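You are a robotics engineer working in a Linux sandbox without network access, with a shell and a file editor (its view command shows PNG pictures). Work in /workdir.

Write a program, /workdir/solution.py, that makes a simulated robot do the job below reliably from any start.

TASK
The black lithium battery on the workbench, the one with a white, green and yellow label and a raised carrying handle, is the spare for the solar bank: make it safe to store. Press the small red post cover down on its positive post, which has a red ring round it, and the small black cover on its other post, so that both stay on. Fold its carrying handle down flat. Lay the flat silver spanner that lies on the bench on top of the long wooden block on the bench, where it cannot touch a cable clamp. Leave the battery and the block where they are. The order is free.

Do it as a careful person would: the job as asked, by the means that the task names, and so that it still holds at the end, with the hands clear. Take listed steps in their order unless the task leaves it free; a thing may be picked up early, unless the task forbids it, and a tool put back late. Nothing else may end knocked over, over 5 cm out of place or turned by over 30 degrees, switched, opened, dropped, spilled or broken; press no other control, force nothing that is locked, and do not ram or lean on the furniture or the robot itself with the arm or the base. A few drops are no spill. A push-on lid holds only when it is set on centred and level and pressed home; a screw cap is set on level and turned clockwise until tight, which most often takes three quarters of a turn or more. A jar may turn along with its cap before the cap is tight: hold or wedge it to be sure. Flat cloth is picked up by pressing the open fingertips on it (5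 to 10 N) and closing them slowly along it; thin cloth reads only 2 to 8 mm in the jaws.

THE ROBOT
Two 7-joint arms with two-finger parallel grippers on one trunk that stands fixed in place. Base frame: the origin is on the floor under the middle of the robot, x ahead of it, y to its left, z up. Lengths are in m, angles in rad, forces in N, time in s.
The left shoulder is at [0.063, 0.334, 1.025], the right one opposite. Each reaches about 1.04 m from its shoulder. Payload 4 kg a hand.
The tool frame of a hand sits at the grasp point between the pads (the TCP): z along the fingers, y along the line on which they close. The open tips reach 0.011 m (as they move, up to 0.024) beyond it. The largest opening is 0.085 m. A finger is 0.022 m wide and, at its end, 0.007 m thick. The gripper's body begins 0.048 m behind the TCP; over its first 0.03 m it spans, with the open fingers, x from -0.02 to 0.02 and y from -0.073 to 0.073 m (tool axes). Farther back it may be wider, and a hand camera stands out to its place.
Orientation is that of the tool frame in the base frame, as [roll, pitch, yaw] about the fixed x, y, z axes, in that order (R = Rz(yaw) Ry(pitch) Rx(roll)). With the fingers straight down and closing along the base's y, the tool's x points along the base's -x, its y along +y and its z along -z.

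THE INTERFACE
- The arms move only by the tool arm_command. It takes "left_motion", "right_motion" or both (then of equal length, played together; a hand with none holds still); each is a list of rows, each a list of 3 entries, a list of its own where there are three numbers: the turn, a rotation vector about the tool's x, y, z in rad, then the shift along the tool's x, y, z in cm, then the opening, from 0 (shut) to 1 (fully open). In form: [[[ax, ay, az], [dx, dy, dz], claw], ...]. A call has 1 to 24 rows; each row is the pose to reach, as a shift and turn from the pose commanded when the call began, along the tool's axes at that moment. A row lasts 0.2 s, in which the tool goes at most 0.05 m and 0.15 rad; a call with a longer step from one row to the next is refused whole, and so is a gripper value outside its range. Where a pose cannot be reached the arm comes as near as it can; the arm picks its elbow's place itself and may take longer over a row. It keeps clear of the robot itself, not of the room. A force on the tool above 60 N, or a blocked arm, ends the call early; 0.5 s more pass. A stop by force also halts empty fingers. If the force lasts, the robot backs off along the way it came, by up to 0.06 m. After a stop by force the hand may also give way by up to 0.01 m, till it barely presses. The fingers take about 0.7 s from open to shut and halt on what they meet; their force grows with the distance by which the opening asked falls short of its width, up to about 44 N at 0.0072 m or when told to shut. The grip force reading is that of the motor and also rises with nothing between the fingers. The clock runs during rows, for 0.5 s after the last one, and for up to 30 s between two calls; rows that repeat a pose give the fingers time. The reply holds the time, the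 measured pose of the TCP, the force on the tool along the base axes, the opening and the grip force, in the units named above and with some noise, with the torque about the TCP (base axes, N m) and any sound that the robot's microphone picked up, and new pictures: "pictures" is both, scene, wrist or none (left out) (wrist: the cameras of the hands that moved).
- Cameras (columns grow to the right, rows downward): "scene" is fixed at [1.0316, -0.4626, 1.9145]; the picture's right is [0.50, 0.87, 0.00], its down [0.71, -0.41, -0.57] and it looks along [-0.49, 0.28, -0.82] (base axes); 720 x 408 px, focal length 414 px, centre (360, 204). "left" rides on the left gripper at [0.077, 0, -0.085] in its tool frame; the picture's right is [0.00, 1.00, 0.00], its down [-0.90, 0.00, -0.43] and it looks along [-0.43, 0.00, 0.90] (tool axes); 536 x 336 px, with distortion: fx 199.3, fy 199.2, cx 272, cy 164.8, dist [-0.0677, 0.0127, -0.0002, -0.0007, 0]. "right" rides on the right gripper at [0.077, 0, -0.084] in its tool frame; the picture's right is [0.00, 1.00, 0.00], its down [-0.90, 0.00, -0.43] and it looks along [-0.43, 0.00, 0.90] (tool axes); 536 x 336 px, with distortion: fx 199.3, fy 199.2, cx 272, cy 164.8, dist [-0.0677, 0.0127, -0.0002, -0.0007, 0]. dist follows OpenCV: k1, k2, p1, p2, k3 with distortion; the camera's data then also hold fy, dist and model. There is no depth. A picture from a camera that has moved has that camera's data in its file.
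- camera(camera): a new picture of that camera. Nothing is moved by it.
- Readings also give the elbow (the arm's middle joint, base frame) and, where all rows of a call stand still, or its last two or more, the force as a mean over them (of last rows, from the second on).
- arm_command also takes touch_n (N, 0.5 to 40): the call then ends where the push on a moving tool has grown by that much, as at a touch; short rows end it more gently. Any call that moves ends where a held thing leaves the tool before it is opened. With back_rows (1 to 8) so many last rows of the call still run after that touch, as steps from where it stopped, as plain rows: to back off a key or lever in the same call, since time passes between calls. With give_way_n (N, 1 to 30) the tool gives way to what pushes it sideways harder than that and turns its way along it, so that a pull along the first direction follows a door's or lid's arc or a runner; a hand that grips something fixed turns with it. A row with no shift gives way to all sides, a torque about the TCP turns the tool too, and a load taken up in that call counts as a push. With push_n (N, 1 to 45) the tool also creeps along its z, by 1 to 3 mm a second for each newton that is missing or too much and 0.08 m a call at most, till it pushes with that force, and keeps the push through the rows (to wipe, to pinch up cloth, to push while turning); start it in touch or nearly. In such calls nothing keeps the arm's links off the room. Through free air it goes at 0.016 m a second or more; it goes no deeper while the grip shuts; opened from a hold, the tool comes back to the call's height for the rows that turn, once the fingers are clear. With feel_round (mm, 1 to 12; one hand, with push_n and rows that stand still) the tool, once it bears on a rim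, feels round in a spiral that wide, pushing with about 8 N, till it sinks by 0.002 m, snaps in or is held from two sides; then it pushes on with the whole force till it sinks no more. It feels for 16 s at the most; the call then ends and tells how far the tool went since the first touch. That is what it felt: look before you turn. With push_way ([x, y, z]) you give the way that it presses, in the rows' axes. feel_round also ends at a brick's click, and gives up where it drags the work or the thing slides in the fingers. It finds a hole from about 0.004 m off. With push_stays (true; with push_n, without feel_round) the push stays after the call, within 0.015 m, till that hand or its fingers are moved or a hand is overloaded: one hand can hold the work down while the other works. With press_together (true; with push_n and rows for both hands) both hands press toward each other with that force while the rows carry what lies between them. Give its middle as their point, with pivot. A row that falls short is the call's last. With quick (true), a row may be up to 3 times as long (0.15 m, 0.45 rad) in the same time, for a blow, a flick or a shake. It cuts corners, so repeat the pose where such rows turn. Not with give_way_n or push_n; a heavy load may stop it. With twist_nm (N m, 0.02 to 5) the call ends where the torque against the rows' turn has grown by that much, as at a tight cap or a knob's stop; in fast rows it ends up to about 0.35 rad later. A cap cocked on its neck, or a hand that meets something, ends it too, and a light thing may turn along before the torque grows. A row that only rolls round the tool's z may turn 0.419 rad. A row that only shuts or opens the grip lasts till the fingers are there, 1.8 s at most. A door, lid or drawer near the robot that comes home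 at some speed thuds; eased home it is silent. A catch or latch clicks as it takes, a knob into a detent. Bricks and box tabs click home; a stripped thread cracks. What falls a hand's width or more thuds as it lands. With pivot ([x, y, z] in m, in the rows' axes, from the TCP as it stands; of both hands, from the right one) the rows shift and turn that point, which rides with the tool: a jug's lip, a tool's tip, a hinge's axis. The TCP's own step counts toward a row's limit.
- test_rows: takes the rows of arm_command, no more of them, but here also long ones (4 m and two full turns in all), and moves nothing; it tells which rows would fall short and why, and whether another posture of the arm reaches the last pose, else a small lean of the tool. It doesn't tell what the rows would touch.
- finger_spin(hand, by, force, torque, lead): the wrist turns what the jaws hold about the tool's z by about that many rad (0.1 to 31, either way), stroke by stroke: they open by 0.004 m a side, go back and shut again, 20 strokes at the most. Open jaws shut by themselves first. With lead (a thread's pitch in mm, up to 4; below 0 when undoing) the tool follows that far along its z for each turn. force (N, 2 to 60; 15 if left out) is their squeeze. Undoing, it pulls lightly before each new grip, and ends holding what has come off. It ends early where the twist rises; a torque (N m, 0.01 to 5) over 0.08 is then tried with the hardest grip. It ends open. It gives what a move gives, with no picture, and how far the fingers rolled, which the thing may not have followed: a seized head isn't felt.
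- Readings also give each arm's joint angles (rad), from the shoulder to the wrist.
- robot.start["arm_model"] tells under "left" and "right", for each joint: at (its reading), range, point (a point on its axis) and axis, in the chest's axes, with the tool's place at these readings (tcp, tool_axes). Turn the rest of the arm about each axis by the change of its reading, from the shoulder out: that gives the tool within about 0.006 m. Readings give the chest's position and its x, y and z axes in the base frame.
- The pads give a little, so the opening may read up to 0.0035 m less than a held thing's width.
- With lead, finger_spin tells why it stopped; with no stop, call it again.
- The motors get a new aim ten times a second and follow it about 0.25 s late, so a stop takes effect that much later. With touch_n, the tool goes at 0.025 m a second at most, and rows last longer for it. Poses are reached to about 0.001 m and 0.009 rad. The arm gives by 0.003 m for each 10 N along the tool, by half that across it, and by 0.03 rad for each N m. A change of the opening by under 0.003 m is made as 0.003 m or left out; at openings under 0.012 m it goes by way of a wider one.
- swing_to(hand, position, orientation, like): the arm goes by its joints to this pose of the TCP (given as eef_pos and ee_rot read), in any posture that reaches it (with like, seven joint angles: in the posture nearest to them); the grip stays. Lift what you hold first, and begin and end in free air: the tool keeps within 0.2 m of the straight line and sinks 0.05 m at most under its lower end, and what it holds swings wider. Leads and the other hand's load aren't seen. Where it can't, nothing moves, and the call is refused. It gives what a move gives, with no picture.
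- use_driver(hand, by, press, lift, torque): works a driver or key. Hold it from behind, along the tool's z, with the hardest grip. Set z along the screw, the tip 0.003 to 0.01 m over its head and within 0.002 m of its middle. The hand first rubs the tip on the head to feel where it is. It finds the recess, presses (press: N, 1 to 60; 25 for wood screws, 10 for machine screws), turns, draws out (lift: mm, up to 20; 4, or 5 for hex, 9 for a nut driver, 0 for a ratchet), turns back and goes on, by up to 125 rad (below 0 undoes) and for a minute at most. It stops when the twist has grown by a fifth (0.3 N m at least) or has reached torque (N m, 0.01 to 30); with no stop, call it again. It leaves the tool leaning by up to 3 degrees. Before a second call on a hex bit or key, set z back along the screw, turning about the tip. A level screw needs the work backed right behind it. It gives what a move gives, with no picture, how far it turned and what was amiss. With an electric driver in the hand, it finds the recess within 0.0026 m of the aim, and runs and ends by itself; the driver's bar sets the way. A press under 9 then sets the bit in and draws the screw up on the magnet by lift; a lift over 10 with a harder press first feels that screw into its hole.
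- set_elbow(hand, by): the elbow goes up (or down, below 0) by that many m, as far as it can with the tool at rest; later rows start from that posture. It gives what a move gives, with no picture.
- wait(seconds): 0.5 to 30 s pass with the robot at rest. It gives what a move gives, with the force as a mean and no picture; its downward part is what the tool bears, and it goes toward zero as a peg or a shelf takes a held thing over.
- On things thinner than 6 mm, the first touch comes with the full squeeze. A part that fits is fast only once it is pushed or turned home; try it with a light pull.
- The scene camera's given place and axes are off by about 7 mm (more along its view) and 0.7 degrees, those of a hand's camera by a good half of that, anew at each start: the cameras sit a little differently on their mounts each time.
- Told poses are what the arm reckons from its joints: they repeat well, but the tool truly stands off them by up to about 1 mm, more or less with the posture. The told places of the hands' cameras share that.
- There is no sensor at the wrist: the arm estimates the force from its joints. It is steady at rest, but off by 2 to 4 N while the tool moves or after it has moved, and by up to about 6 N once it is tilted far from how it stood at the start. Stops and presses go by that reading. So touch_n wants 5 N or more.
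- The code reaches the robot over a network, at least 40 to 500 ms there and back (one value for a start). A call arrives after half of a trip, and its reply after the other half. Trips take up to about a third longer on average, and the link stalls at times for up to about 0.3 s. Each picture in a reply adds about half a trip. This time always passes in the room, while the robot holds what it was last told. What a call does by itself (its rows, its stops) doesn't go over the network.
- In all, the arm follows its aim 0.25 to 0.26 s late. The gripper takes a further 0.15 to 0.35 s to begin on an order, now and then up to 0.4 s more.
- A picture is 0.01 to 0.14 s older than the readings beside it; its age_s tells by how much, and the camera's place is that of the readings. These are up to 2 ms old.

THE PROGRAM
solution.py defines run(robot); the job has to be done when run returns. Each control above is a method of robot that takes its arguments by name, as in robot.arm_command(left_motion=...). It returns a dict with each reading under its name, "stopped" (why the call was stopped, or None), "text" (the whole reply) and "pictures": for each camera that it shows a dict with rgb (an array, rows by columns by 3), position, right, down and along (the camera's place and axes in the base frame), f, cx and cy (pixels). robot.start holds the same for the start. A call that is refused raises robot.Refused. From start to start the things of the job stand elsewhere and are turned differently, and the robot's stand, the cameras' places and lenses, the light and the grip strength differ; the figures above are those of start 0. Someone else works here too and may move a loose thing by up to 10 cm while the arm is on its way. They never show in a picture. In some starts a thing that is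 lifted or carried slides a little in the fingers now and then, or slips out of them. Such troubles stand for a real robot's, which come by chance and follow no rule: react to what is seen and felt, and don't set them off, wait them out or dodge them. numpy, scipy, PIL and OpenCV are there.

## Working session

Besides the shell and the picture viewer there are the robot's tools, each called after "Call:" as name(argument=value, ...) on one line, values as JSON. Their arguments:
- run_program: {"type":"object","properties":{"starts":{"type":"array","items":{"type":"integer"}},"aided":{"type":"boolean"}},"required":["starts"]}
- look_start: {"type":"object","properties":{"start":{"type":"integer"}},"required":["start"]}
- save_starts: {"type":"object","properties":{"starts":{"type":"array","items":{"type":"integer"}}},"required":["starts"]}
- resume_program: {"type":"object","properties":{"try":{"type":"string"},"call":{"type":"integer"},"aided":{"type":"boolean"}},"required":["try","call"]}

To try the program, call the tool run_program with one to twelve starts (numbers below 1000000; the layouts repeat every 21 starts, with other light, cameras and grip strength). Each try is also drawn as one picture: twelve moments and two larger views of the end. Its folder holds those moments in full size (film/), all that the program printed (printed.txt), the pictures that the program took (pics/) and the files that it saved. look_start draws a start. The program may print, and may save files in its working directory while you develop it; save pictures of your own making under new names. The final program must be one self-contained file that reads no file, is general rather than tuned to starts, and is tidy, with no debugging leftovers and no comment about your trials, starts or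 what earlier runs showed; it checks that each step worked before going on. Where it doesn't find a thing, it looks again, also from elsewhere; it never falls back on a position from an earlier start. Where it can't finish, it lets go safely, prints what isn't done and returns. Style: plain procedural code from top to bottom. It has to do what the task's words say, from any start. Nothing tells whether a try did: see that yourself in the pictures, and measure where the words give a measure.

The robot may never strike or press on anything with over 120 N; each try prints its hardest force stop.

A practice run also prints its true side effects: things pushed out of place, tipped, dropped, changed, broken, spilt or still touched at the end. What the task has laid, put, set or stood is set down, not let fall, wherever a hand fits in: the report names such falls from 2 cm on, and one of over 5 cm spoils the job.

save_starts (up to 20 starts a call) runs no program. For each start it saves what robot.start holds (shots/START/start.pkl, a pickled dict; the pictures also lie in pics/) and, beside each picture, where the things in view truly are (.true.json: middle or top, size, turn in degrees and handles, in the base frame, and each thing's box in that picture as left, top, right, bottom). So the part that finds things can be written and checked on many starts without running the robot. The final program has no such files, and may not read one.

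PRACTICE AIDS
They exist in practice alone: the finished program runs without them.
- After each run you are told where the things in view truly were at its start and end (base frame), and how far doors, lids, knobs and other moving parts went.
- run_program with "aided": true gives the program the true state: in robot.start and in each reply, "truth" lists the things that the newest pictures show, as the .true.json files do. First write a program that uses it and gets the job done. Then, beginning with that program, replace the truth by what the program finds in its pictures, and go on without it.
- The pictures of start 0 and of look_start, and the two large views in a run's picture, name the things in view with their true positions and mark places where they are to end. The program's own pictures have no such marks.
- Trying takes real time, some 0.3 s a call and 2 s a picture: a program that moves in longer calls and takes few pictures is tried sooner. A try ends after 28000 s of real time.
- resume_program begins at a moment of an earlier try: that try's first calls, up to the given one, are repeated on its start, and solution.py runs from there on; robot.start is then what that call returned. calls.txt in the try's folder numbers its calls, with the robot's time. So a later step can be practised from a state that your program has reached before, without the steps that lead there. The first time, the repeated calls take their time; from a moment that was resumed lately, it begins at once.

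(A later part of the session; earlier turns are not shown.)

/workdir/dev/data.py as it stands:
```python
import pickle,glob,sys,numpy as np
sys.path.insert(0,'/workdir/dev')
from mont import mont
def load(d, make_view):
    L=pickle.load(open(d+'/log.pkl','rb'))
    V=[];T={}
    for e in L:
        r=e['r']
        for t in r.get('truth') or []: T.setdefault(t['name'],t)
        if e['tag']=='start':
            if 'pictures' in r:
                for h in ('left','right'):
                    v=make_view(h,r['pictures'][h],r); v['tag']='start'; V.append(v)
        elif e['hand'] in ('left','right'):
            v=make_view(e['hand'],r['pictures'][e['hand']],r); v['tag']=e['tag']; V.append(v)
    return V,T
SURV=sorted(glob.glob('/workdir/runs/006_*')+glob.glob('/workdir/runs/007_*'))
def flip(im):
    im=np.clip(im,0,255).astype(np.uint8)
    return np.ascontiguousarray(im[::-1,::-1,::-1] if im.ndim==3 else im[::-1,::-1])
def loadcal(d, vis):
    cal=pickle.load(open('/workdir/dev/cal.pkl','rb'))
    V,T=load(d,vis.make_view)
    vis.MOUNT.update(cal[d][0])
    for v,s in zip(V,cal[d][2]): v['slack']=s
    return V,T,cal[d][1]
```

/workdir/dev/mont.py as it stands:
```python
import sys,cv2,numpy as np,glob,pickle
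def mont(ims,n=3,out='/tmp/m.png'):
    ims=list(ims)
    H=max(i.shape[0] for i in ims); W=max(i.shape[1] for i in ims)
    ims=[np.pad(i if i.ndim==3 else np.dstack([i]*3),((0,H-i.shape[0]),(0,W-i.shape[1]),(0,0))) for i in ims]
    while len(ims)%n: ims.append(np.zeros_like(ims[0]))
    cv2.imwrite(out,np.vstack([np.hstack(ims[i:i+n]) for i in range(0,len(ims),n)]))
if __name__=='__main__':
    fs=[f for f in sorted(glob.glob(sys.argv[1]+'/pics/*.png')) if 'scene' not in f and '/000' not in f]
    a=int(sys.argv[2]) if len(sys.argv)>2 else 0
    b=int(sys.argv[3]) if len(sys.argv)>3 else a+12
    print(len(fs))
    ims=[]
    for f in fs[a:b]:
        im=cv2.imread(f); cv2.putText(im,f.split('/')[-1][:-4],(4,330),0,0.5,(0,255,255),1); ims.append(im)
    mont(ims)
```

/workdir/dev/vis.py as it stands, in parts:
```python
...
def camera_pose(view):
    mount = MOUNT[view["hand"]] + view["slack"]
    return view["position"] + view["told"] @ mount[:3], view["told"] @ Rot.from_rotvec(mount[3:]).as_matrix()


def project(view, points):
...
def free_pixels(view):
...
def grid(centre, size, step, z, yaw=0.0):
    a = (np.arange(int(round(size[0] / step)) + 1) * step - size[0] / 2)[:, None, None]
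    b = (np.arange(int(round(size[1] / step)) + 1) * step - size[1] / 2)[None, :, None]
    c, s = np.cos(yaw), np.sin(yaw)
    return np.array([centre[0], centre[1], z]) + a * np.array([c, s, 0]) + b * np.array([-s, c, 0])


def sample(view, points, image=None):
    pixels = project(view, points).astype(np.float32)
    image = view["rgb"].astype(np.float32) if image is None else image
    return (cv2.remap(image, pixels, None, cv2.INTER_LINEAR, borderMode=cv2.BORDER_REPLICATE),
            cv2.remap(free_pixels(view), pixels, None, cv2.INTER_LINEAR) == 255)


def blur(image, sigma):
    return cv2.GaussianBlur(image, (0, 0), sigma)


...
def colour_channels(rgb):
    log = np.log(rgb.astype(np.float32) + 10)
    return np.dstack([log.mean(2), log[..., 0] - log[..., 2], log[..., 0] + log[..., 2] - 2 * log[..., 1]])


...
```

View /tmp/m.png

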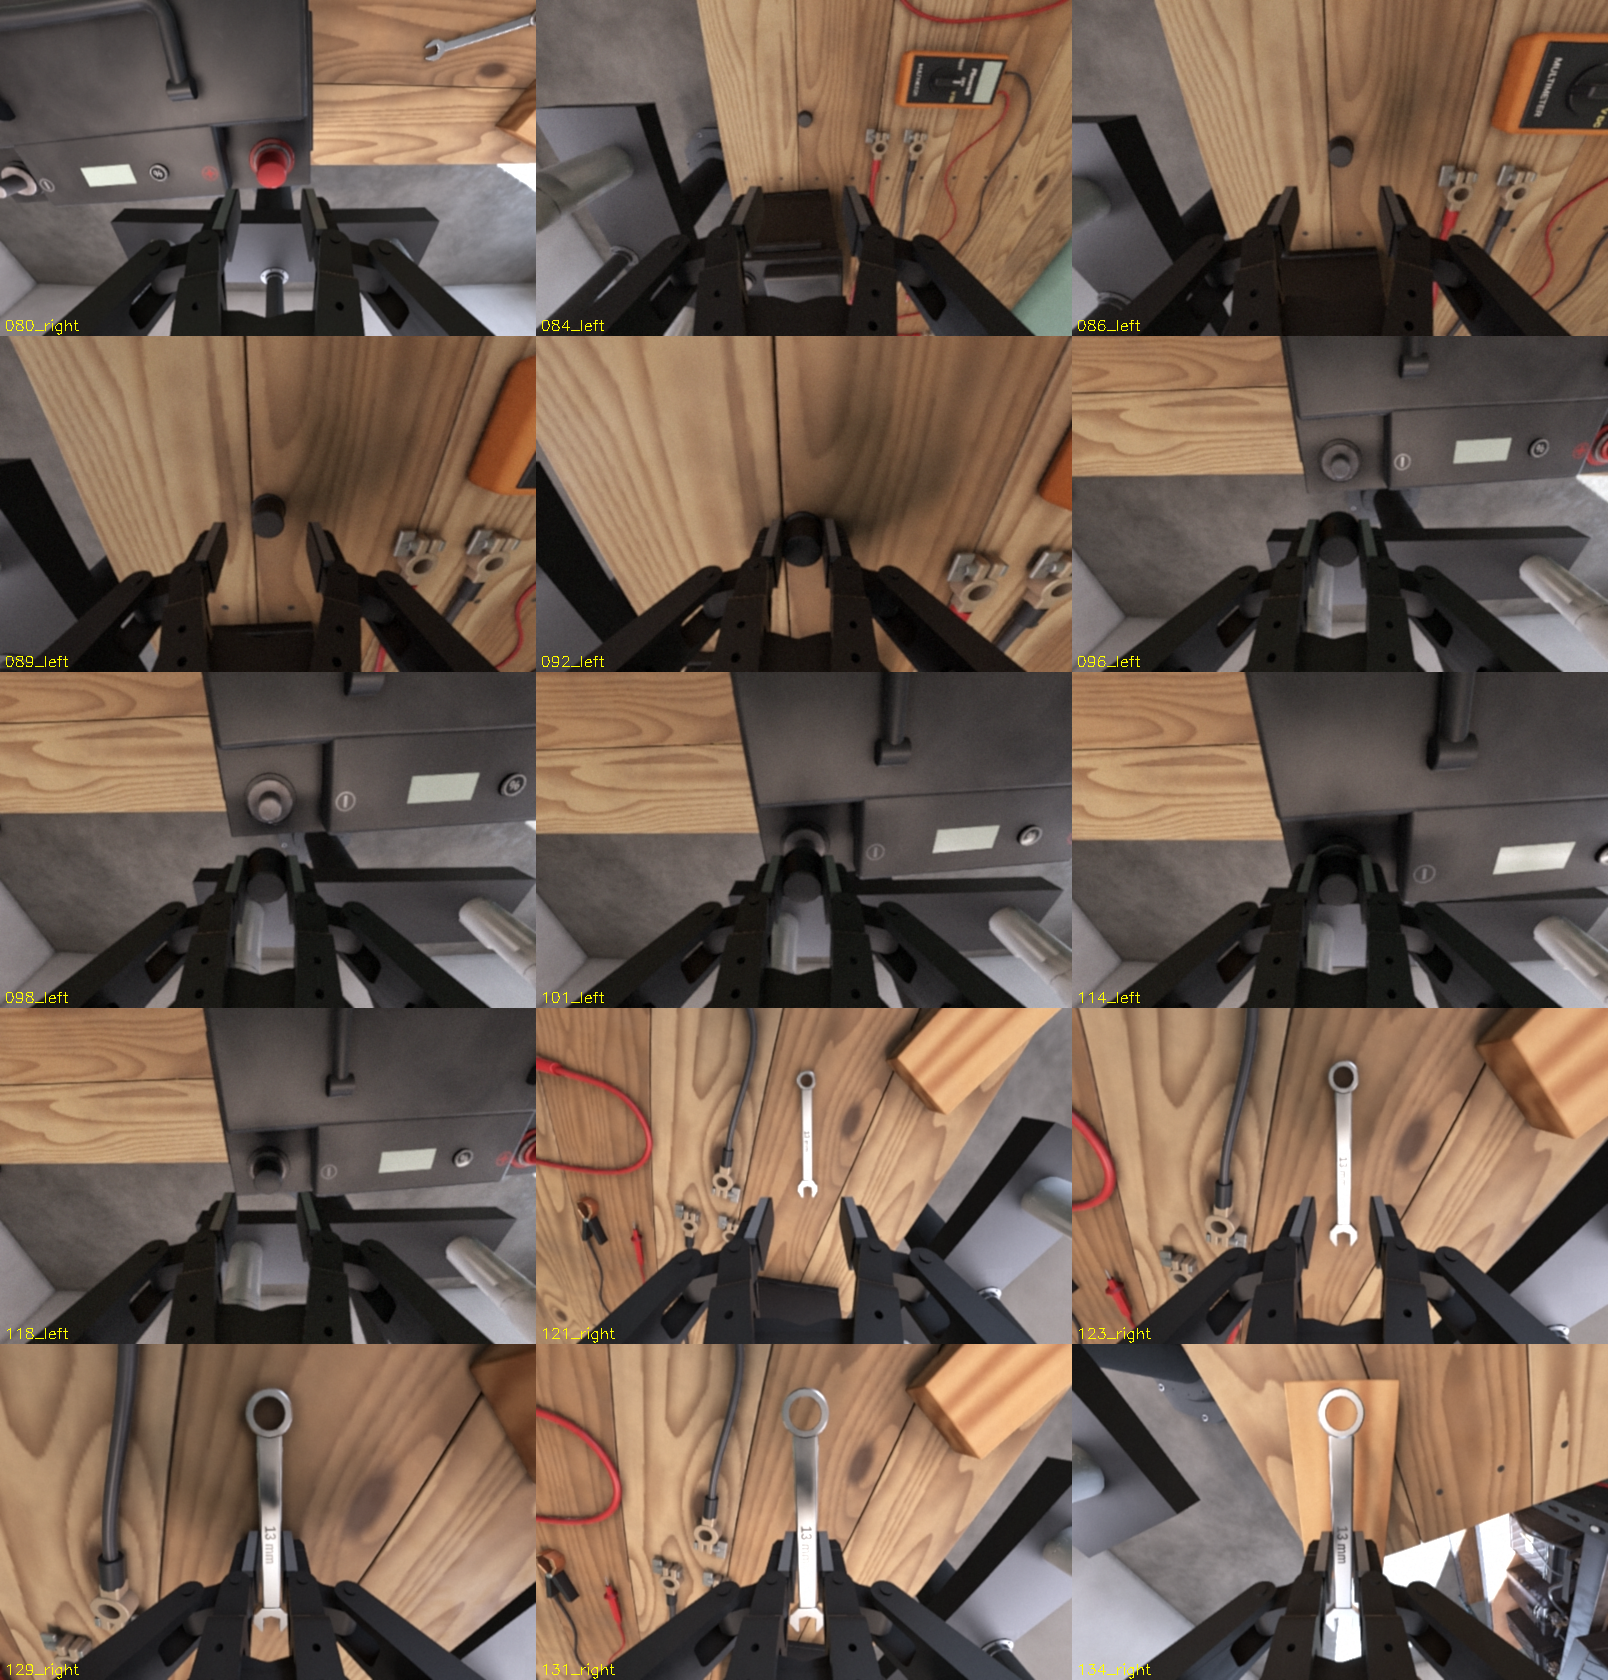

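```bash
cd /workdir/dev; cat > det.py <<'EOF'
from vis import *
from scipy.optimize import minimize

BATTERY_SIZE = np.array([0.174, 0.342, 0.190])
POSTS = {"red": np.array([0.056, 0.129, 0.193]), "black": np.array([0.056, -0.129, 0.193])}
DISPLAY_MIDDLE, DISPLAY_SIZE = np.array([0.049, -0.012, 0.190]), (0.019, 0.048)
COVER_RADIUS, COVER_HEIGHT = 0.013, 0.024
SPANNER_LENGTH, SPANNER_WIDTH, SPANNER_HEIGHT = 0.173, 0.013, 0.006
BLOCK_SIZE = np.array([0.200, 0.089, 0.038])
WORK_MIDDLE, WORK_SIZE = (0.55, 0.0), (0.7, 1.8)
WORLD = {}


def turn_z(angle):
    return Rot.from_euler("z", angle).as_matrix()


def placed(place, points):
    return np.asarray(points) @ turn_z(place[2]).T + [place[0], place[1], WORLD["bench"]]


def prepare(view):
    view["channels"] = colour_channels(blur(view["rgb"].astype(np.float32), 0.6))
    view["free"] = free_pixels(view)
    return view


def read(view, points):
    pixels = project(view, points).astype(np.float32)
    flat = pixels.reshape(-1, 2) if pixels.ndim != 3 else pixels
    flat = flat[None] if flat.ndim == 2 else flat
    values = cv2.remap(view["channels"], flat, None, cv2.INTER_LINEAR, borderMode=cv2.BORDER_REPLICATE)
    seen = cv2.remap(view["free"], flat, None, cv2.INTER_LINEAR) == 255
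    return values.reshape(pixels.shape[:-1] + (3,)), seen.reshape(pixels.shape[:-1])


def top_maps(views, height, step, middle=WORK_MIDDLE, size=WORK_SIZE, slant=1.3):
    points = grid(middle, size, step, WORLD["bench"] + height)
    maps = []
    for view in views:
        values, seen = read(view, points)
        offset = points - camera_pose(view)[0]
        seen &= np.linalg.norm(offset[..., :2], axis=-1) < -slant * offset[..., 2]
        if seen.any():
            maps.append((values, seen))
    return points, maps


def kernel_axes(reach, step, yaw):
    ticks = np.arange(-int(reach / step) - 1, int(reach / step) + 2) * step
    x, y = np.meshgrid(ticks, ticks, indexing="ij")
    return x * np.cos(yaw) + y * np.sin(yaw), y * np.cos(yaw) - x * np.sin(yaw)


def soft_box(a, b, length, width, step):
    return np.clip((length / 2 - abs(a)) / step + 0.5, 0, 1) * np.clip((width / 2 - abs(b)) / step + 0.5, 0, 1)


def mean_under(image, kernel):
    return cv2.filter2D(image.astype(np.float32), -1, (kernel / kernel.sum()).astype(np.float32), borderType=cv2.BORDER_CONSTANT)


def circle(middle, radius, count=32):
    angles = np.arange(count) * 2 * np.pi / count
    outward = np.column_stack([np.cos(angles), np.sin(angles), np.zeros(count)])
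    return middle + radius * outward, outward


def rectangle(middle, size, spacing):
    points, outward = [], []
    for axis in (0, 1):
        for side in (-1, 1):
            count = max(3, int(size[1 - axis] / spacing))
            for t in np.linspace(-0.42, 0.42, count):
                points.append(middle + side * size[axis] / 2 * np.eye(3)[axis] + t * size[1 - axis] * np.eye(3)[1 - axis])
                outward.append(side * np.eye(3)[axis])
    return np.array(points), np.array(outward)


def climb(score, guess, steps):
    guess, steps = np.array(guess, float), np.array(steps, float)
    simplex = np.vstack([np.zeros(len(guess)), np.eye(len(guess))])
    best = minimize(lambda x: -score(guess + x * steps), simplex[0], method="Nelder-Mead",
                    options={"initial_simplex": simplex, "xatol": 0.02, "fatol": 1e-4, "maxfev": 250})
    return guess + best.x * steps, -best.fun


def battery_outline():
    parts = [(rectangle(DISPLAY_MIDDLE, DISPLAY_SIZE, 0.003), (1.5, 0, 0))]
    for colour, post in POSTS.items():
        parts.append((circle(post, 0.008, 12), (1, 0, 0)))
        parts.append((circle(post - [0, 0, 0.019], 0.0165, 24), (1.5, 0, 0)))
    parts.append((circle(POSTS["red"] - [0, 0, 0.023], 0.021, 32), (0, 1, 1)))
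    return (np.concatenate([p[0][0] for p in parts]), np.concatenate([p[0][1] for p in parts]),
            np.concatenate([np.tile(p[1], (len(p[0][0]), 1)) for p in parts]))


def fit_battery(views, guess, reaches=(0.004, 0.0015)):
    points, outward, mix = battery_outline()

    def score(place, reach):
        total, count = 0.0, 0
        for view in views:
            values, seen = read(view, placed(place, np.array([points - reach * outward, points + reach * outward])))
            seen = seen.all(0)
            total += np.tanh(((values[0] - values[1]) * mix).sum(1))[seen].sum()
            count += seen.sum()
        return total / max(count, 60)

    for reach in reaches:
        guess, quality = climb(lambda place: score(place, reach), guess, [reach, reach, 8 * reach])
    return guess, quality


def find_battery(views):
    step = 0.005
    points, maps = top_maps(views, BATTERY_SIZE[2], step)
    weight = sum(seen for _, seen in maps) + 0.01
    grey = sum(seen * np.clip((0.5 - values[..., 1]) / 0.25, 0, 1) for values, seen in maps) / weight
    spots = sum(seen * np.clip(blur(values[..., 0], 0.7) - blur(values[..., 0], 5), -0.1, 0.7) for values, seen in maps) / weight
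    red = sum(seen * np.clip(values[..., 2] - 0.1, 0, 0.4) for values, seen in maps) / weight
    found = []
    for yaw in np.radians(np.arange(0, 360, 5)):
        a, b = kernel_axes(0.19, step, yaw)
        display = soft_box(a - DISPLAY_MIDDLE[0], b - DISPLAY_MIDDLE[1], *DISPLAY_SIZE, step)
        radii = {colour: np.hypot(a - post[0], b - post[1]) for colour, post in POSTS.items()}
        score = mean_under(grey, soft_box(a, b, 0.15, 0.30, step)) * (
            mean_under(spots * grey, display) + mean_under(spots, (radii["red"] < 0.014) | (radii["black"] < 0.014))
            + mean_under(red, radii["red"] < 0.025) - mean_under(red, radii["black"] < 0.025))
        best = np.unravel_index(score.argmax(), score.shape)
        found.append((score[best], *points[best][:2], yaw))
    best = max(found)
    return fit_battery(views, best[1:]) + (best[0],)


def coverness(values, colour, wood):
    if colour == "red":
        return np.clip((values[..., 2] - wood[2] - 0.15) / 0.4, 0, 1)
    dark = np.clip((wood[0] - values[..., 0] - 0.25) / 0.4, 0, 1)
    return dark * np.clip((wood[1] - values[..., 1] - 0.1) / 0.3, 0, 1)


def wood_colour(values, seen):
    warm = seen & (values[..., 1] > 0.3)
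    return np.median(values[warm], 0) if warm.sum() >= 50 else np.array([4.7, 0.7, 0.05])


def behind_battery(view, points):
    place = WORLD["battery"]
    origin = camera_pose(view)[0]
    hidden = np.zeros(points.shape[:-1], bool)
    for share in np.linspace(0, 1, 8):
        t = share * (WORLD["bench"] + BATTERY_SIZE[2] - points[..., 2:]) / (origin[2] - points[..., 2:])
        local = (points + np.clip(t, 0, 1) * (origin - points) - placed(place, [0, 0, 0])) @ turn_z(place[2])
        hidden |= (np.abs(local[..., :2]) < BATTERY_SIZE[:2] / 2 + 0.003).all(-1)
    return hidden


def bench_maps(views, height, step, middle=WORK_MIDDLE, size=WORK_SIZE):
    points = grid(middle, size, step, WORLD["bench"] + height)
    maps = []
    for view in views:
        values, seen = read(view, points)
        offset = points - camera_pose(view)[0]
        seen &= np.linalg.norm(offset[..., :2], axis=-1) < -1.2 * offset[..., 2]
        seen[seen] = ~behind_battery(view, points[seen])
        if seen.any():
            maps.append((values, seen, wood_colour(values, seen)))
    return points, maps


def peaks(score, points, count, apart):
    score, found = score.copy(), []
    for _ in range(count):
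        best = np.unravel_index(score.argmax(), score.shape)
        found.append((score[best], points[best][:2], best))
        score[np.linalg.norm(points[..., :2] - points[best][:2], axis=-1) < apart] = -9
    return found


def find_cover(views, colour, middle=WORK_MIDDLE, size=WORK_SIZE):
    step = 0.003
    points, maps = bench_maps(views, COVER_HEIGHT / 2, step, middle, size)
    weight = sum(seen for _, seen, _ in maps)
    like = sum(seen * coverness(values, colour, wood) for values, seen, wood in maps) / (weight + 0.1)
    a, b = kernel_axes(0.035, step, 0)
    radius, angle = np.hypot(a, b), np.arctan2(b, a)
    around = [mean_under(like, (abs(radius - 0.026) < 0.005) & (np.cos(angle - k * np.pi / 6) > 0.95)) for k in range(12)]
    score = mean_under(like, radius < 0.012) - np.max(around, 0)
    return peaks(score, points, 2, 0.04)


def find_spanner(views, middle=WORK_MIDDLE, size=WORK_SIZE, base=0.0):
    step = 0.003
    points, maps = bench_maps(views, base + SPANNER_HEIGHT / 2, step, middle, size)
    weight = sum(seen for _, seen, _ in maps) + 0.1
    steel = sum(seen * np.clip(1.1 - values[..., 1] / wood[1], 0, 1) * np.clip((values[..., 0] - wood[0] + 0.6) / 0.4, 0, 1)
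                for values, seen, wood in maps) / weight
    scores, yaws = [], np.radians(np.arange(0, 180, 4))
    for yaw in yaws:
        a, b = kernel_axes(0.115, step, yaw)
        thirds = [mean_under(steel, soft_box(a - at, b, 0.05, 0.009, step))
                  - np.maximum(*[mean_under(steel, soft_box(a - at, b - side, 0.05, 0.008, step)) for side in (-0.02, 0.02)])
                  for at in (-0.05, 0, 0.05)]
        beyond = np.maximum(*[mean_under(steel, soft_box(a - at, b, 0.02, 0.012, step)) for at in (-0.102, 0.102)])
        scores.append((np.min(thirds, 0) + np.mean(thirds, 0)) / 2 - 0.5 * beyond)
    scores = np.array(scores)
    return [(s, p, yaws[scores[:, k[0], k[1]].argmax()]) for s, p, k in peaks(scores.max(0), points, 2, 0.06)]


def agreement(views, height, step, middle, size):
    points, maps = bench_maps(views, height, step, middle, size)
    details = []
    for values, seen, _ in maps:
        detail = blur(values[..., 0], 0.7) - blur(values[..., 0], 3)
        details.append(seen * detail / (np.sqrt(blur(detail * detail, 3)) + 0.005))
    details, count = np.array(details), sum(seen for _, seen, _ in maps)
    return points, maps, (details.sum(0) ** 2 - (details ** 2).sum(0)) / (count * (count - 1) + 0.5)
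EOF
cat > t6.py <<'EOF'
from data import *
import vis,time
from det import *
np.set_printoptions(precision=3,suppress=True,linewidth=200)
ims=[]
wrap=lambda a,p: (a+p/2)%p-p/2
for n,d in enumerate(SURV):
    V,T,z=loadcal(d,vis); WORLD['bench']=z
    for v in V: prepare(v)
    t=time.time()
    b,q,c=find_battery(V); WORLD['battery']=b
    tb=T['lithium battery']
    s='%s bat %s %.1f q%.2f c%.2f %.1fs'%(d[-2:],np.round((b[:2]-tb['centre'][:2])*1000,1),wrap(np.degrees(b[2])-tb['yaw'],360),q,c,time.time()-t)
    for col in ('red','black'):
        f=find_cover(V,col); s+=' | %s %s %.2f/%.2f'%(col,f[0][1],f[0][0],f[1][0])
    t=time.time()
    f=find_spanner(V); ts=T['spanner']
    s+=' | sp %s %.0f %.2f/%.2f %.1fs'%(np.round((f[0][1]-ts['centre'][:2])*1000),wrap(np.degrees(f[0][2])-ts['yaw'],180),f[0][0],f[1][0],time.time()-t)
    print(s)
    if n<6:
        _,m,A=agreement(V,0.038,0.003,(0.55,-0.4),(0.6,0.8)); _,_,B=agreement(V,0,0.003,(0.55,-0.4),(0.6,0.8))
        ims+=[flip(128+100*blur(A.astype(np.float32),2)),flip(128+100*blur(B.astype(np.float32),2)),flip(128+100*blur((A-B).astype(np.float32),2))]
mont(ims,6)
EOF
python3 t6.py
```

```text
21 bat [0.7 0.6] 0.6 q0.47 c0.74 1.1s | red [ 0.641 -0.219] 0.93/0.22 | black [0.629 0.351] 0.65/0.41 | sp [11. -0.] -2 0.36/0.18 3.3s
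22 bat [-0.6  0.2] -0.1 q0.51 c0.89 1.1s | red [ 0.641 -0.12 ] 0.88/0.24 | black [0.629 0.45 ] 0.70/0.40 | sp [5. 2.] -2 0.48/0.35 3.1s
23 bat [-0.4  0.3] 0.0 q0.41 c0.83 1.1s | red [ 0.59 -0.12] 0.90/0.26 | black [0.578 0.45 ] 0.49/0.46 | sp [-2.  1.] -1 0.53/0.30 3.1s
24 bat [-1.5  0.6] -0.0 q0.45 c0.88 1.1s | red [ 0.59 -0.12] 0.91/0.25 | black [0.578 0.453] 0.53/0.38 | sp [-263.  396.] -5 0.36/0.35 3.0s
25 bat [-1.1 -1.3] -0.0 q0.50 c0.78 1.1s | red [ 0.59 -0.12] 0.87/0.28 | black [0.578 0.447] 0.56/0.39 | sp [-3. -1.] -1 0.39/0.24 3.0s
26 bat [-1.   1.3] 0.1 q0.49 c0.86 1.1s | red [ 0.638 -0.12 ] 0.87/0.23 | black [0.629 0.453] 0.71/0.42 | sp [ 331. -620.] -69 0.41/0.32 3.1s
27 bat [-0.6 -0.2] 0.4 q0.42 c0.69 1.1s | red [ 0.641 -0.222] 0.93/0.20 | black [0.629 0.351] 0.40/0.35 | sp [ 2. -2.] 0 0.33/0.24 3.1s
28 bat [-1.3 -0.4] -0.0 q0.48 c0.94 1.1s | red [ 0.539 -0.222] 0.92/0.23 | black [ 0.689 -0.36 ] 0.37/0.35 | sp [-1. -2.] 0 0.46/0.25 3.0s
29 bat [-2.  -0.1] 0.6 q0.41 c0.85 1.1s | red [ 0.539 -0.12 ] 0.89/0.44 | black [0.836 0.759] 0.42/0.39 | sp [-1. -1.] 0 0.72/0.18 3.0s
30 bat [ 0.2 -0.9] -0.2 q0.48 c0.81 1.0s | red [ 0.539 -0.021] 0.87/0.23 | black [0.836 0.858] 0.40/0.30 | sp [ 6. -4.] 1 0.28/0.23 3.1s
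31 bat [-1.8  0.7] -0.3 q0.44 c0.87 1.1s | red [ 0.539 -0.219] 0.94/0.25 | black [0.836 0.66 ] 0.41/0.40 | sp [-2.  0.] -2 0.58/0.22 3.2s
32 bat [-0.5  0.2] 0.1 q0.45 c0.85 1.1s | red [ 0.641 -0.219] 0.92/0.21 | black [0.629 0.351] 0.66/0.41 | sp [-1.  2.] 0 0.68/0.28 3.2s
33 bat [-1.4 -0.2] 0.4 q0.49 c0.81 1.0s | red [ 0.44  -0.321] 0.90/0.32 | black [ 0.815 -0.741] 0.87/0.40 | sp [-2. -2.] -1 0.70/0.22 2.8s
34 bat [-1.2 -1.4] 0.2 q0.46 c0.86 1.0s | red [ 0.59  -0.222] 0.95/0.29 | black [0.578 0.348] 0.56/0.43 | sp [0. 1.] 2 0.52/0.24 2.9s
35 bat [-0.2  0.8] 0.4 q0.42 c0.92 1.0s | red [ 0.539 -0.219] 0.94/0.24 | black [0.53  0.351] 0.45/0.44 | sp [2. 1.] 1 0.50/0.28 2.9s
36 bat [-0.7 -0.8] -0.0 q0.49 c0.83 1.0s | red [ 0.59  -0.171] 0.93/0.28 | black [0.581 0.399] 0.51/0.39 | sp [ 0. -1.] -1 0.44/0.30 2.9s
37 bat [-0.3  0.3] -0.0 q0.48 c0.85 1.1s | red [ 0.59 -0.12] 0.89/0.30 | black [0.581 0.45 ] 0.54/0.42 | sp [1. 3.] 0 0.32/0.30 3.0s
38 bat [-0.3 -1.2] 0.1 q0.49 c0.83 1.0s | red [0.488 0.129] 0.80/0.26 | black [ 0.866 -0.291] 0.80/0.44 | sp [-173. -257.] 4 0.35/0.34 3.0s
39 bat [-0.2 -0.4] 0.3 q0.50 c0.80 1.0s | red [ 0.641 -0.12 ] 0.85/0.22 | black [0.632 0.45 ] 0.71/0.40 | sp [ 6. -1.] 2 0.51/0.27 3.0s
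40 bat [ 0.  -0.3] -0.1 q0.49 c0.92 1.1s | red [ 0.539 -0.12 ] 0.88/0.34 | black [0.836 0.759] 0.36/0.32 | sp [ 6. -2.] -2 0.42/0.27 3.0s
41 bat [-0.8 -1.2] 0.0 q0.46 c0.84 1.0s | red [ 0.59  -0.171] 0.93/0.32 | black [0.581 0.399] 0.58/0.42 | sp [ 1. -1.] -1 0.55/0.22 2.9s
```

View /tmp/m.png

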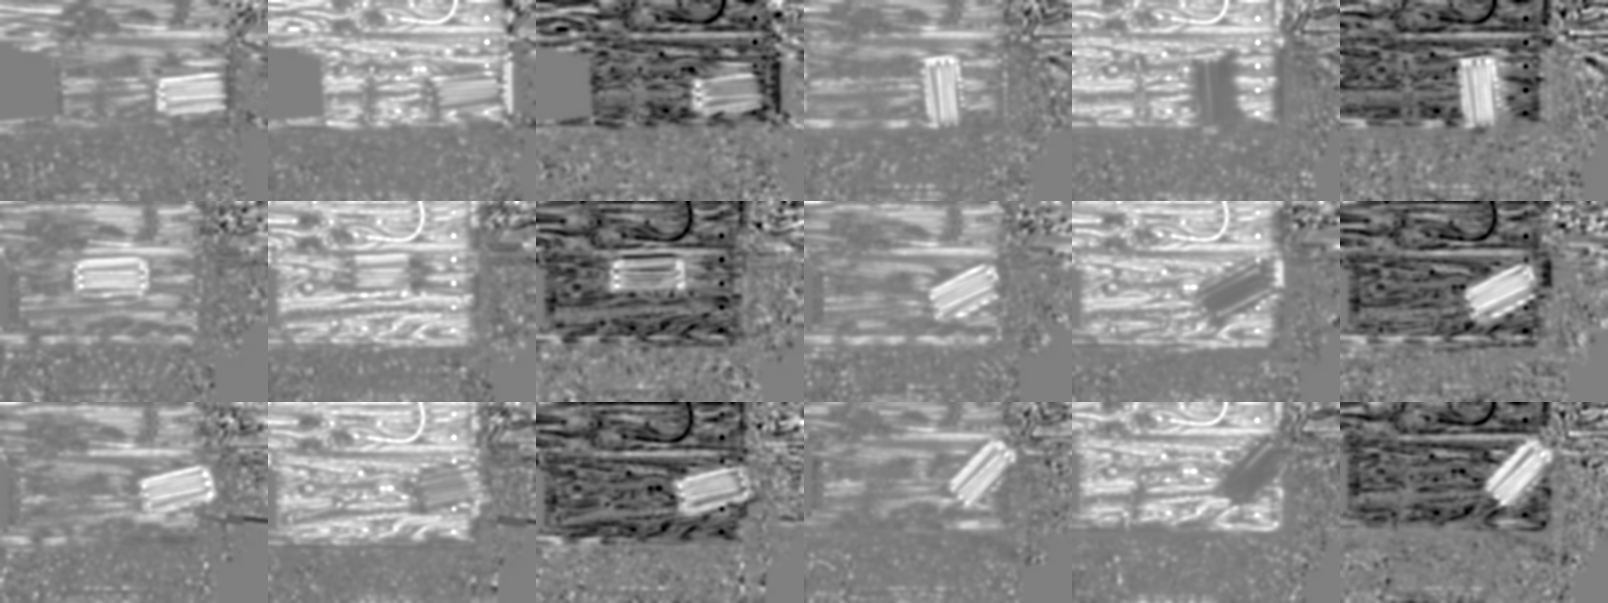

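```bash
cd /workdir/dev; cat > t7.py <<'EOF'
from data import *
import vis,time
from det import *
ims=[]
for n,d in enumerate(SURV):
    if d[-2:] not in ('24','26','28','30','33','38','40'): continue
    V,T,z=loadcal(d,vis); WORLD['bench']=z
    for v in V: prepare(v)
    tb=T['lithium battery']; WORLD['battery']=np.r_[tb['centre'][:2],np.radians(tb['yaw'])]
    r=find_cover(V,'red')[0][1]; c=r+[-0.01,0.57]
    row=[];row2=[]
    for v in V:
        if v['hand']=='left':
            P=grid(c,(0.1,0.1),0.001,z+0.012); im,seen=sample(v,P); im[~seen|behind_battery(v,P)]*=0.3; row.append(flip(im))
        else:
            P=grid(T['spanner']['centre'],(0.2,0.1),0.001,z+0.003,np.radians(T['spanner']['yaw'])); im,seen=sample(v,P); im[~seen|behind_battery(v,P)]*=0.3; row2.append(flip(im))
    ims.append(np.hstack([np.vstack([np.hstack(row[:3]),np.hstack(row[3:])])[:201]]+row2))
mont(ims,1)
EOF
python3 t7.py
```

```text
(no output)
```

View /tmp/m.png

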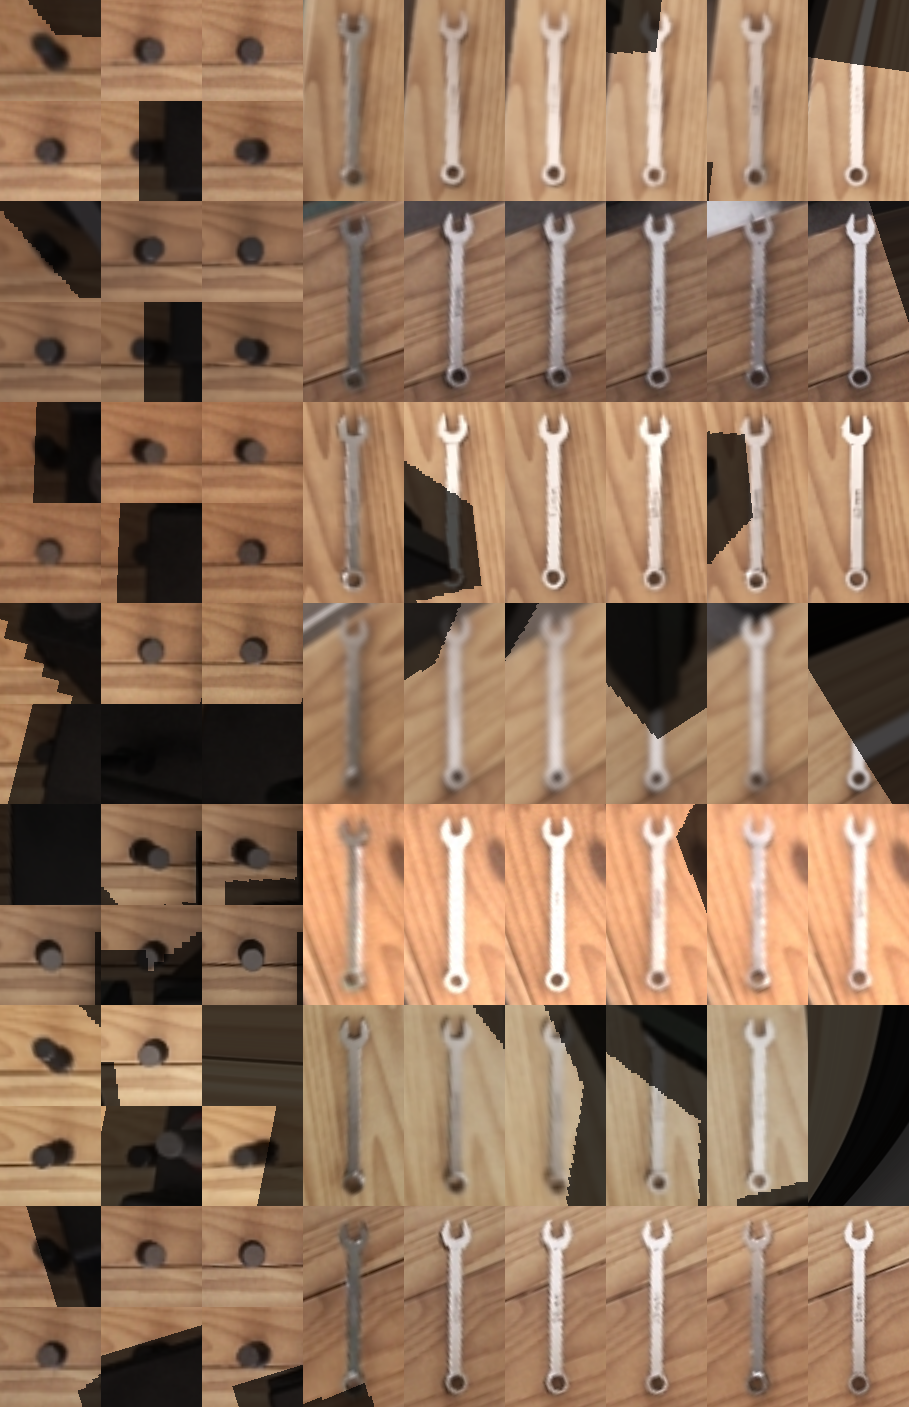

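```bash
cd /workdir/dev; python3 - <<'EOF'
s=open('det.py').read()
a=s.index('def coverness('); b=s.index('def behind_battery')
s=s[:a]+s[b:]
a=s.index('def bench_maps(')
s=s[:a]+'''def bench_maps(views, height, step, middle, size):
    points = grid(middle, size, step, WORLD["bench"] + height)
    maps = []
    for view in views:
        values, seen = read(view, points)
        offset = points - camera_pose(view)[0]
        slant = np.linalg.norm(offset[..., :2], axis=-1) / -offset[..., 2]
        seen &= slant < 1.2
        seen[seen] = ~behind_battery(view, points[seen])
        maps.append((values, seen / (1 + 2 * slant ** 2)))
    return points, maps


def standing_out(values, size):
    low = np.array([2.3, -1.5, -1.5])
    coded = np.clip((values - low) * 72, 0, 255).round().astype(np.uint8)
    return values - low - cv2.medianBlur(coded, size) / 72


def fused(maps, measure):
    return sum(weight * measure(values) for values, weight in maps) / (sum(weight for _, weight in maps) + 0.05)


def likeness(image, shape, support, floor):
    share = shape[support > 0].mean()
    mean = mean_under(image, support)
    spread = np.sqrt(np.maximum(mean_under(image * image, support) - mean * mean, 0) + floor ** 2)
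    return (mean_under(image, shape) - mean) * np.sqrt(share / (1 - share)) / spread


def peaks(scores, points, yaws, count, apart):
    scores = np.array(scores)
    score, found = scores.max(0), []
    for _ in range(count):
        i, j = np.unravel_index(score.argmax(), score.shape)
        found.append((float(score[i, j]), np.r_[points[i, j, :2], yaws[scores[:, i, j].argmax()]]))
        score[np.linalg.norm(points - points[i, j], axis=-1) < apart] = -9
    return found


def coverness(change, colour):
    if colour == "red":
        return np.clip((change[..., 2] - 0.1) / 0.4, 0, 1)
    return np.clip(-(change[..., 0] + change[..., 1] / 2) / 0.5, 0, 1) * np.clip(-change[..., 1] / 0.25, 0, 1)


def cover_contrast(view, colour, middle, axis=(0, 0, 1), reach=0.0015):
    origin = camera_pose(view)[0]
    sight = (middle - origin) / np.linalg.norm(middle - origin)
    axis = np.asarray(axis, float)
    across = np.cross(sight, axis + [1e-4, 2e-4, 0])
    across /= np.linalg.norm(across)
    along = np.cross(across, sight)
    angles = (np.arange(32) + 0.5) * np.pi / 16
    outward = np.outer(np.cos(angles), across) + np.outer(np.sin(angles), np.cross(across, axis))
    outward *= np.sign((np.cross(across, axis) @ along) or 1)
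    ends = np.sign(outward @ along) * np.sign(axis @ along)
    rim = middle + COVER_RADIUS * outward + np.outer(ends, axis) * COVER_HEIGHT / 2
    squash = max(abs(sight @ axis), 0.05)
    normal = np.outer(outward @ across, across) * squash + np.outer(outward @ along, along) / squash
    normal /= np.linalg.norm(normal, axis=1, keepdims=True)
    reach = max(reach, 1.5 * np.linalg.norm(middle - origin) / view["f"])
    values, seen = read(view, np.array([rim - reach * normal, rim + reach * normal]))
    change = values[0] - values[1]
    contrast = 2.5 * change[:, 2] if colour == "red" else -2 * change[:, 0] - 1.5 * change[:, 1]
    return np.tanh(contrast), seen.all(0)


def fit_cover(views, colour, guess, base=0.0):
    def score(spot, reach):
        middle = np.r_[spot, WORLD["bench"] + base + COVER_HEIGHT / 2]
        parts = [cover_contrast(view, colour, middle, reach=reach) for view in views]
        return sum(c[seen].sum() for c, seen in parts) / max(sum(seen.sum() for _, seen in parts), 24)

    for reach in (0.004, 0.0012):
        guess, quality = climb(lambda spot: score(spot, reach), guess[:2], [reach, reach])
    return guess, quality


def clear_views(views, point):
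    point = np.array([point])
    return [view for view in views if read(view, point)[1].all() and not behind_battery(view, point).any()
            and np.linalg.norm((point - view["position"])[0, :2]) < 1.2 * (view["position"][2] - point[0, 2])]


def find_covers(views, colour, middle=WORK_MIDDLE, size=WORK_SIZE):
    step = 0.003
    points, maps = bench_maps(views, COVER_HEIGHT / 2, step, middle, size)
    like = fused(maps, lambda values: coverness(standing_out(values, 25), colour))
    radius = np.hypot(*kernel_axes(0.04, step, 0))
    score = likeness(like, np.clip((0.014 - radius) / step + 0.5, 0, 1), radius < 0.04, 0.1)
    found = []
    for match, place in peaks([score], points, [0], 3, 0.04):
        near = clear_views(views, np.r_[place[:2], points[0, 0, 2]])
        found.append((match,) + fit_cover(near, colour, place))
    return found


def spanner_shape(a, b, step):
    ring, fork = np.hypot(a + 0.075, b), np.hypot(a - 0.071, b)
    return np.max([soft_box(a + 0.003, b, 0.128, SPANNER_WIDTH, step), np.clip((0.0025 - abs(ring - 0.009)) / step + 0.5, 0, 1),
                   np.clip((0.0145 - fork) / step + 0.5, 0, 1) * (1 - soft_box(a - 0.083, b, 0.03, 0.013, step))], 0)


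def find_spanner(views, middle=WORK_MIDDLE, size=WORK_SIZE, base=0.0):
    step = 0.003
    points, maps = bench_maps(views, base + SPANNER_HEIGHT / 2, step, middle, size)

    def steel(values):
        change = standing_out(values, 17)
        return np.clip(-change[..., 1], -0.05, 0.45) * np.clip((change[..., 0] + 0.7) / 0.4, 0, 1)

    image = fused(maps, steel).astype(np.float32)
    yaws = np.radians(np.arange(0, 180, 4))
    scores = []
    for yaw in yaws:
        a, b = kernel_axes(0.115, step, yaw)
        shape = (spanner_shape(a, b, step) + spanner_shape(-a, b, step)) / 2
        scores.append(likeness(image, shape, soft_box(a, b, 0.21, 0.045, step), 0.04))
    a, b = np.meshgrid(np.arange(-0.1, 0.1, 0.002), np.arange(-0.02, 0.0201, 0.002))
    shape = spanner_shape(a, b, step)
    shape = (shape - shape.mean()) / shape.std()

    def score(place):
        spots = placed(place, np.dstack([a, b, 0 * a])) - points[0, 0]
        patch = cv2.remap(image, (spots[..., 1::-1] / step).astype(np.float32), None, cv2.INTER_LINEAR)
        return (patch * shape).mean() / np.hypot(patch.std(), 0.04)

    found = [max((climb(score, place + [0, 0, flip], [0.004, 0.004, 0.03]) for flip in (0, np.pi)), key=lambda fit: fit[1])
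             for _, place in peaks(scores, points, yaws, 3, 0.06)]
    return sorted(found, key=lambda fit: -fit[1])


def agreement(views, height, step, middle, size):
    points, maps = bench_maps(views, height, step, middle, size)
    details, count = [], sum(weight > 0 for _, weight in maps)
    for values, weight in maps:
        detail = blur(values[..., 0], 0.7) - blur(values[..., 0], 3)
        details.append((weight > 0) * detail / (np.sqrt(blur(detail * detail, 3)) + 0.005))
    details = np.array(details)
    return points, maps, (details.sum(0) ** 2 - (details ** 2).sum(0)) / (count * (count - 1) + 0.5)


def fit_block(views, guess):
    points, outward = rectangle(np.array([0, 0, BLOCK_SIZE[2]]), BLOCK_SIZE, 0.005)

    def score(place, reach):
        pairs = placed(place, np.array([points - reach * outward, points + reach * outward]))
        total, count = 0.0, 0
        for view in views:
            values, seen = read(view, pairs)
            total += np.tanh(4 * np.linalg.norm(values[0] - values[1], axis=1))[seen.all(0)].sum()
            count += seen.all(0).sum()
        return total / max(count, len(points) * 0.7)

    for reach in (0.005, 0.0025):
        guess, quality = climb(lambda place: score(place, reach), guess, [reach, reach, 10 * reach])
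    return guess, quality


def find_block(views, middle=WORK_MIDDLE, size=WORK_SIZE):
    step = 0.004
    points, maps, raised = agreement(views, BLOCK_SIZE[2], step, middle, size)
    level = agreement(views, 0.0, step, middle, size)[2]
    wooden = fused(maps, lambda values: np.clip(values[..., 1] / 0.3, 0, 1) * np.clip((0.6 - values[..., 2]) / 0.2, 0, 1))
    evidence = wooden * (raised - 0.5 * level + 0.3)
    yaws = np.radians(np.arange(0, 180, 4))
    scores = []
    for yaw in yaws:
        a, b = kernel_axes(0.135, step, yaw)
        top = soft_box(a, b, *(BLOCK_SIZE[:2] + 0.008), step)
        scores.append(mean_under(evidence, top) - mean_under(evidence, soft_box(a, b, *(BLOCK_SIZE[:2] + 0.04), step) - top))
    return [(match,) + fit_block(clear_views(views, placed(place, [0, 0, BLOCK_SIZE[2]])), place) for match, place in peaks(scores, points, yaws, 2, 0.12)]
'''
open('det.py','w').write(s)
EOF
cat > t6.py <<'EOF'
from data import *
import vis,time
from det import *
np.set_printoptions(precision=3,suppress=True,linewidth=200)
wrap=lambda a,p: (a+p/2)%p-p/2
for n,d in enumerate(SURV):
    V,T,z=loadcal(d,vis); WORLD['bench']=z
    for v in V: prepare(v)
    tb=T['lithium battery']; WORLD['battery']=np.r_[tb['centre'][:2],np.radians(tb['yaw'])]
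    s=d[-2:]; t=time.time()
    for col in ('red','black'):
        f=find_covers(V,col); s+=' | %s %s '%(col[0],f[0][1])+' '.join('%.2f,%.2f'%(x[0],x[2]) for x in f[:2])
    f=find_spanner(V); ts=T['spanner']
    s+=' | sp %s %.0f %.2f/%.2f'%(np.round((f[0][0][:2]-ts['centre'][:2])*1000),wrap(np.degrees(f[0][0][2])-ts['yaw'],360),f[0][1],f[1][1])
    f=find_block(V); ts=T['long wood block']
    s+=' | bl %s %.0f '%(np.round((f[0][1][:2]-ts['centre'][:2])*1000),wrap(np.degrees(f[0][1][2])-ts['yaw'],180))+' '.join('%.2f,%.2f'%(x[0],x[2]) for x in f[:2])
    print(s,'%.0fs'%(time.time()-t))
EOF
python3 t6.py
```

```text
21 | r [ 0.639 -0.22 ] 0.85,0.96 0.62,0.46 | b [0.629 0.351] 0.86,0.89 0.63,0.17 | sp [1. 0.] 0 0.90/0.72 | bl [-1.  1.] 0 0.51,0.83 0.44,0.54 4s
22 | r [ 0.639 -0.12 ] 0.84,0.96 0.62,0.49 | b [0.629 0.45 ] 0.87,0.88 0.66,0.59 | sp [1. 0.] -0 0.89/0.72 | bl [-4. 23.] -1 0.64,0.58 0.49,0.54 4s
23 | r [ 0.59 -0.12] 0.86,0.93 0.60,0.47 | b [0.58 0.45] 0.83,0.82 0.63,0.56 | sp [0. 0.] 0 0.87/0.68 | bl [11.  1.] -1 0.50,0.51 0.43,0.38 4s
24 | r [ 0.589 -0.12 ] 0.84,0.94 0.61,0.51 | b [0.58  0.451] 0.83,0.87 0.64,0.54 | sp [-2.  1.] -1 0.88/0.69 | bl [24. 13.] -3 0.59,0.47 0.42,0.36 4s
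25 | r [ 0.589 -0.121] 0.84,0.95 0.60,0.51 | b [0.58  0.448] 0.85,0.89 0.61,0.61 | sp [-1. -1.] 0 0.88/0.72 | bl [-2. -0.] -0 0.55,0.85 0.44,0.55 4s
26 | r [ 0.639 -0.119] 0.83,0.96 0.62,0.45 | b [0.629 0.451] 0.86,0.89 0.67,0.61 | sp [2. 1.] -0 0.85/0.70 | bl [-1.  2.] -0 0.74,0.84 0.43,0.52 4s
27 | r [ 0.64  -0.221] 0.85,0.93 0.62,0.46 | b [0.63 0.35] 0.82,0.90 0.65,0.42 | sp [ 2. -1.] -0 0.89/0.67 | bl [-4. 22.] -2 0.60,0.51 0.53,0.53 4s
28 | r [ 0.539 -0.221] 0.86,0.93 0.60,0.54 | b [0.53 0.35] 0.81,0.81 0.63,0.60 | sp [-1. -0.] 0 0.90/0.70 | bl [-2.  1.] 0 0.56,0.77 0.45,0.62 4s
29 | r [ 0.539 -0.12 ] 0.87,0.91 0.60,0.53 | b [0.529 0.45 ] 0.82,0.83 0.64,0.71 | sp [-2.  0.] -0 0.88/0.64 | bl [-1.  1.] 0 0.57,0.76 0.39,0.38 4s
30 | r [ 0.54  -0.021] 0.85,0.91 0.59,0.57 | b [0.532 0.548] 0.82,0.84 0.62,0.59 | sp [ 1. -2.] -0 0.80/0.70 | bl [ 192. 1058.] -90 0.44,0.62 0.43,0.79 4s
31 | r [ 0.539 -0.22 ] 0.86,0.92 0.59,0.53 | b [0.529 0.351] 0.82,0.82 0.64,0.63 | sp [-1. -1.] -0 0.89/0.63 | bl [-9. 22.] -1 0.56,0.51 0.42,0.39 4s
32 | r [ 0.64 -0.22] 0.85,0.94 0.62,0.44 | b [0.63 0.35] 0.85,0.91 0.65,0.55 | sp [-0. -0.] 0 0.89/0.68 | bl [11. -2.] -2 0.57,0.51 0.44,0.52 4s
33 | r [ 0.438 -0.321] 0.86,0.87 0.65,0.59 | b [0.431 0.251] 0.77,0.85 0.70,0.94 | sp [-2. -1.] 0 0.89/0.66 | bl [10.  6.] -1 0.65,0.61 0.39,0.62 4s
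34 | r [ 0.589 -0.221] 0.86,0.94 0.60,0.49 | b [0.58  0.348] 0.84,0.86 0.64,0.60 | sp [-1. -0.] 0 0.89/0.71 | bl [10. -1.] -2 0.58,0.52 0.44,0.41 4s
35 | r [ 0.541 -0.219] 0.85,0.91 0.59,0.55 | b [0.531 0.351] 0.83,0.89 0.62,0.58 | sp [1. 1.] 0 0.88/0.64 | bl [-0.  2.] 0 0.50,0.78 0.43,0.51 4s
36 | r [ 0.59  -0.171] 0.86,0.93 0.61,0.49 | b [0.581 0.399] 0.83,0.91 0.65,0.55 | sp [-0. -0.] -0 0.89/0.70 | bl [-1.  2.] -0 0.56,0.71 0.47,0.58 4s
37 | r [ 0.59 -0.12] 0.85,0.95 0.60,0.49 | b [0.581 0.45 ] 0.82,0.85 0.65,0.58 | sp [-0.  1.] -0 0.87/0.71 | bl [ 3. 24.] -2 0.69,0.53 0.42,0.38 4s
38 | r [0.489 0.129] 0.83,0.93 0.65,0.60 | b [0.48  0.697] 0.76,0.94 0.69,0.92 | sp [-2. -0.] -0 0.86/0.68 | bl [-3.  1.] -1 0.56,0.74 0.38,0.48 4s
39 | r [ 0.64  -0.121] 0.83,0.96 0.61,0.47 | b [0.63 0.45] 0.86,0.89 0.65,0.60 | sp [ 0. -1.] 0 0.88/0.72 | bl [ 7. -7.] 7 0.65,0.49 0.45,0.52 4s
40 | r [ 0.541 -0.12 ] 0.84,0.94 0.59,0.57 | b [0.531 0.45 ] 0.79,0.84 0.63,0.63 | sp [ 1. -0.] -0 0.90/0.66 | bl [1. 0.] -1 0.67,0.77 0.43,0.54 4s
41 | r [ 0.59  -0.171] 0.86,0.93 0.60,0.49 | b [0.58  0.399] 0.85,0.87 0.64,0.58 | sp [ 1. -1.] 0 0.88/0.66 | bl [-1. -1.] 0 0.64,0.78 0.45,0.39 4s
```

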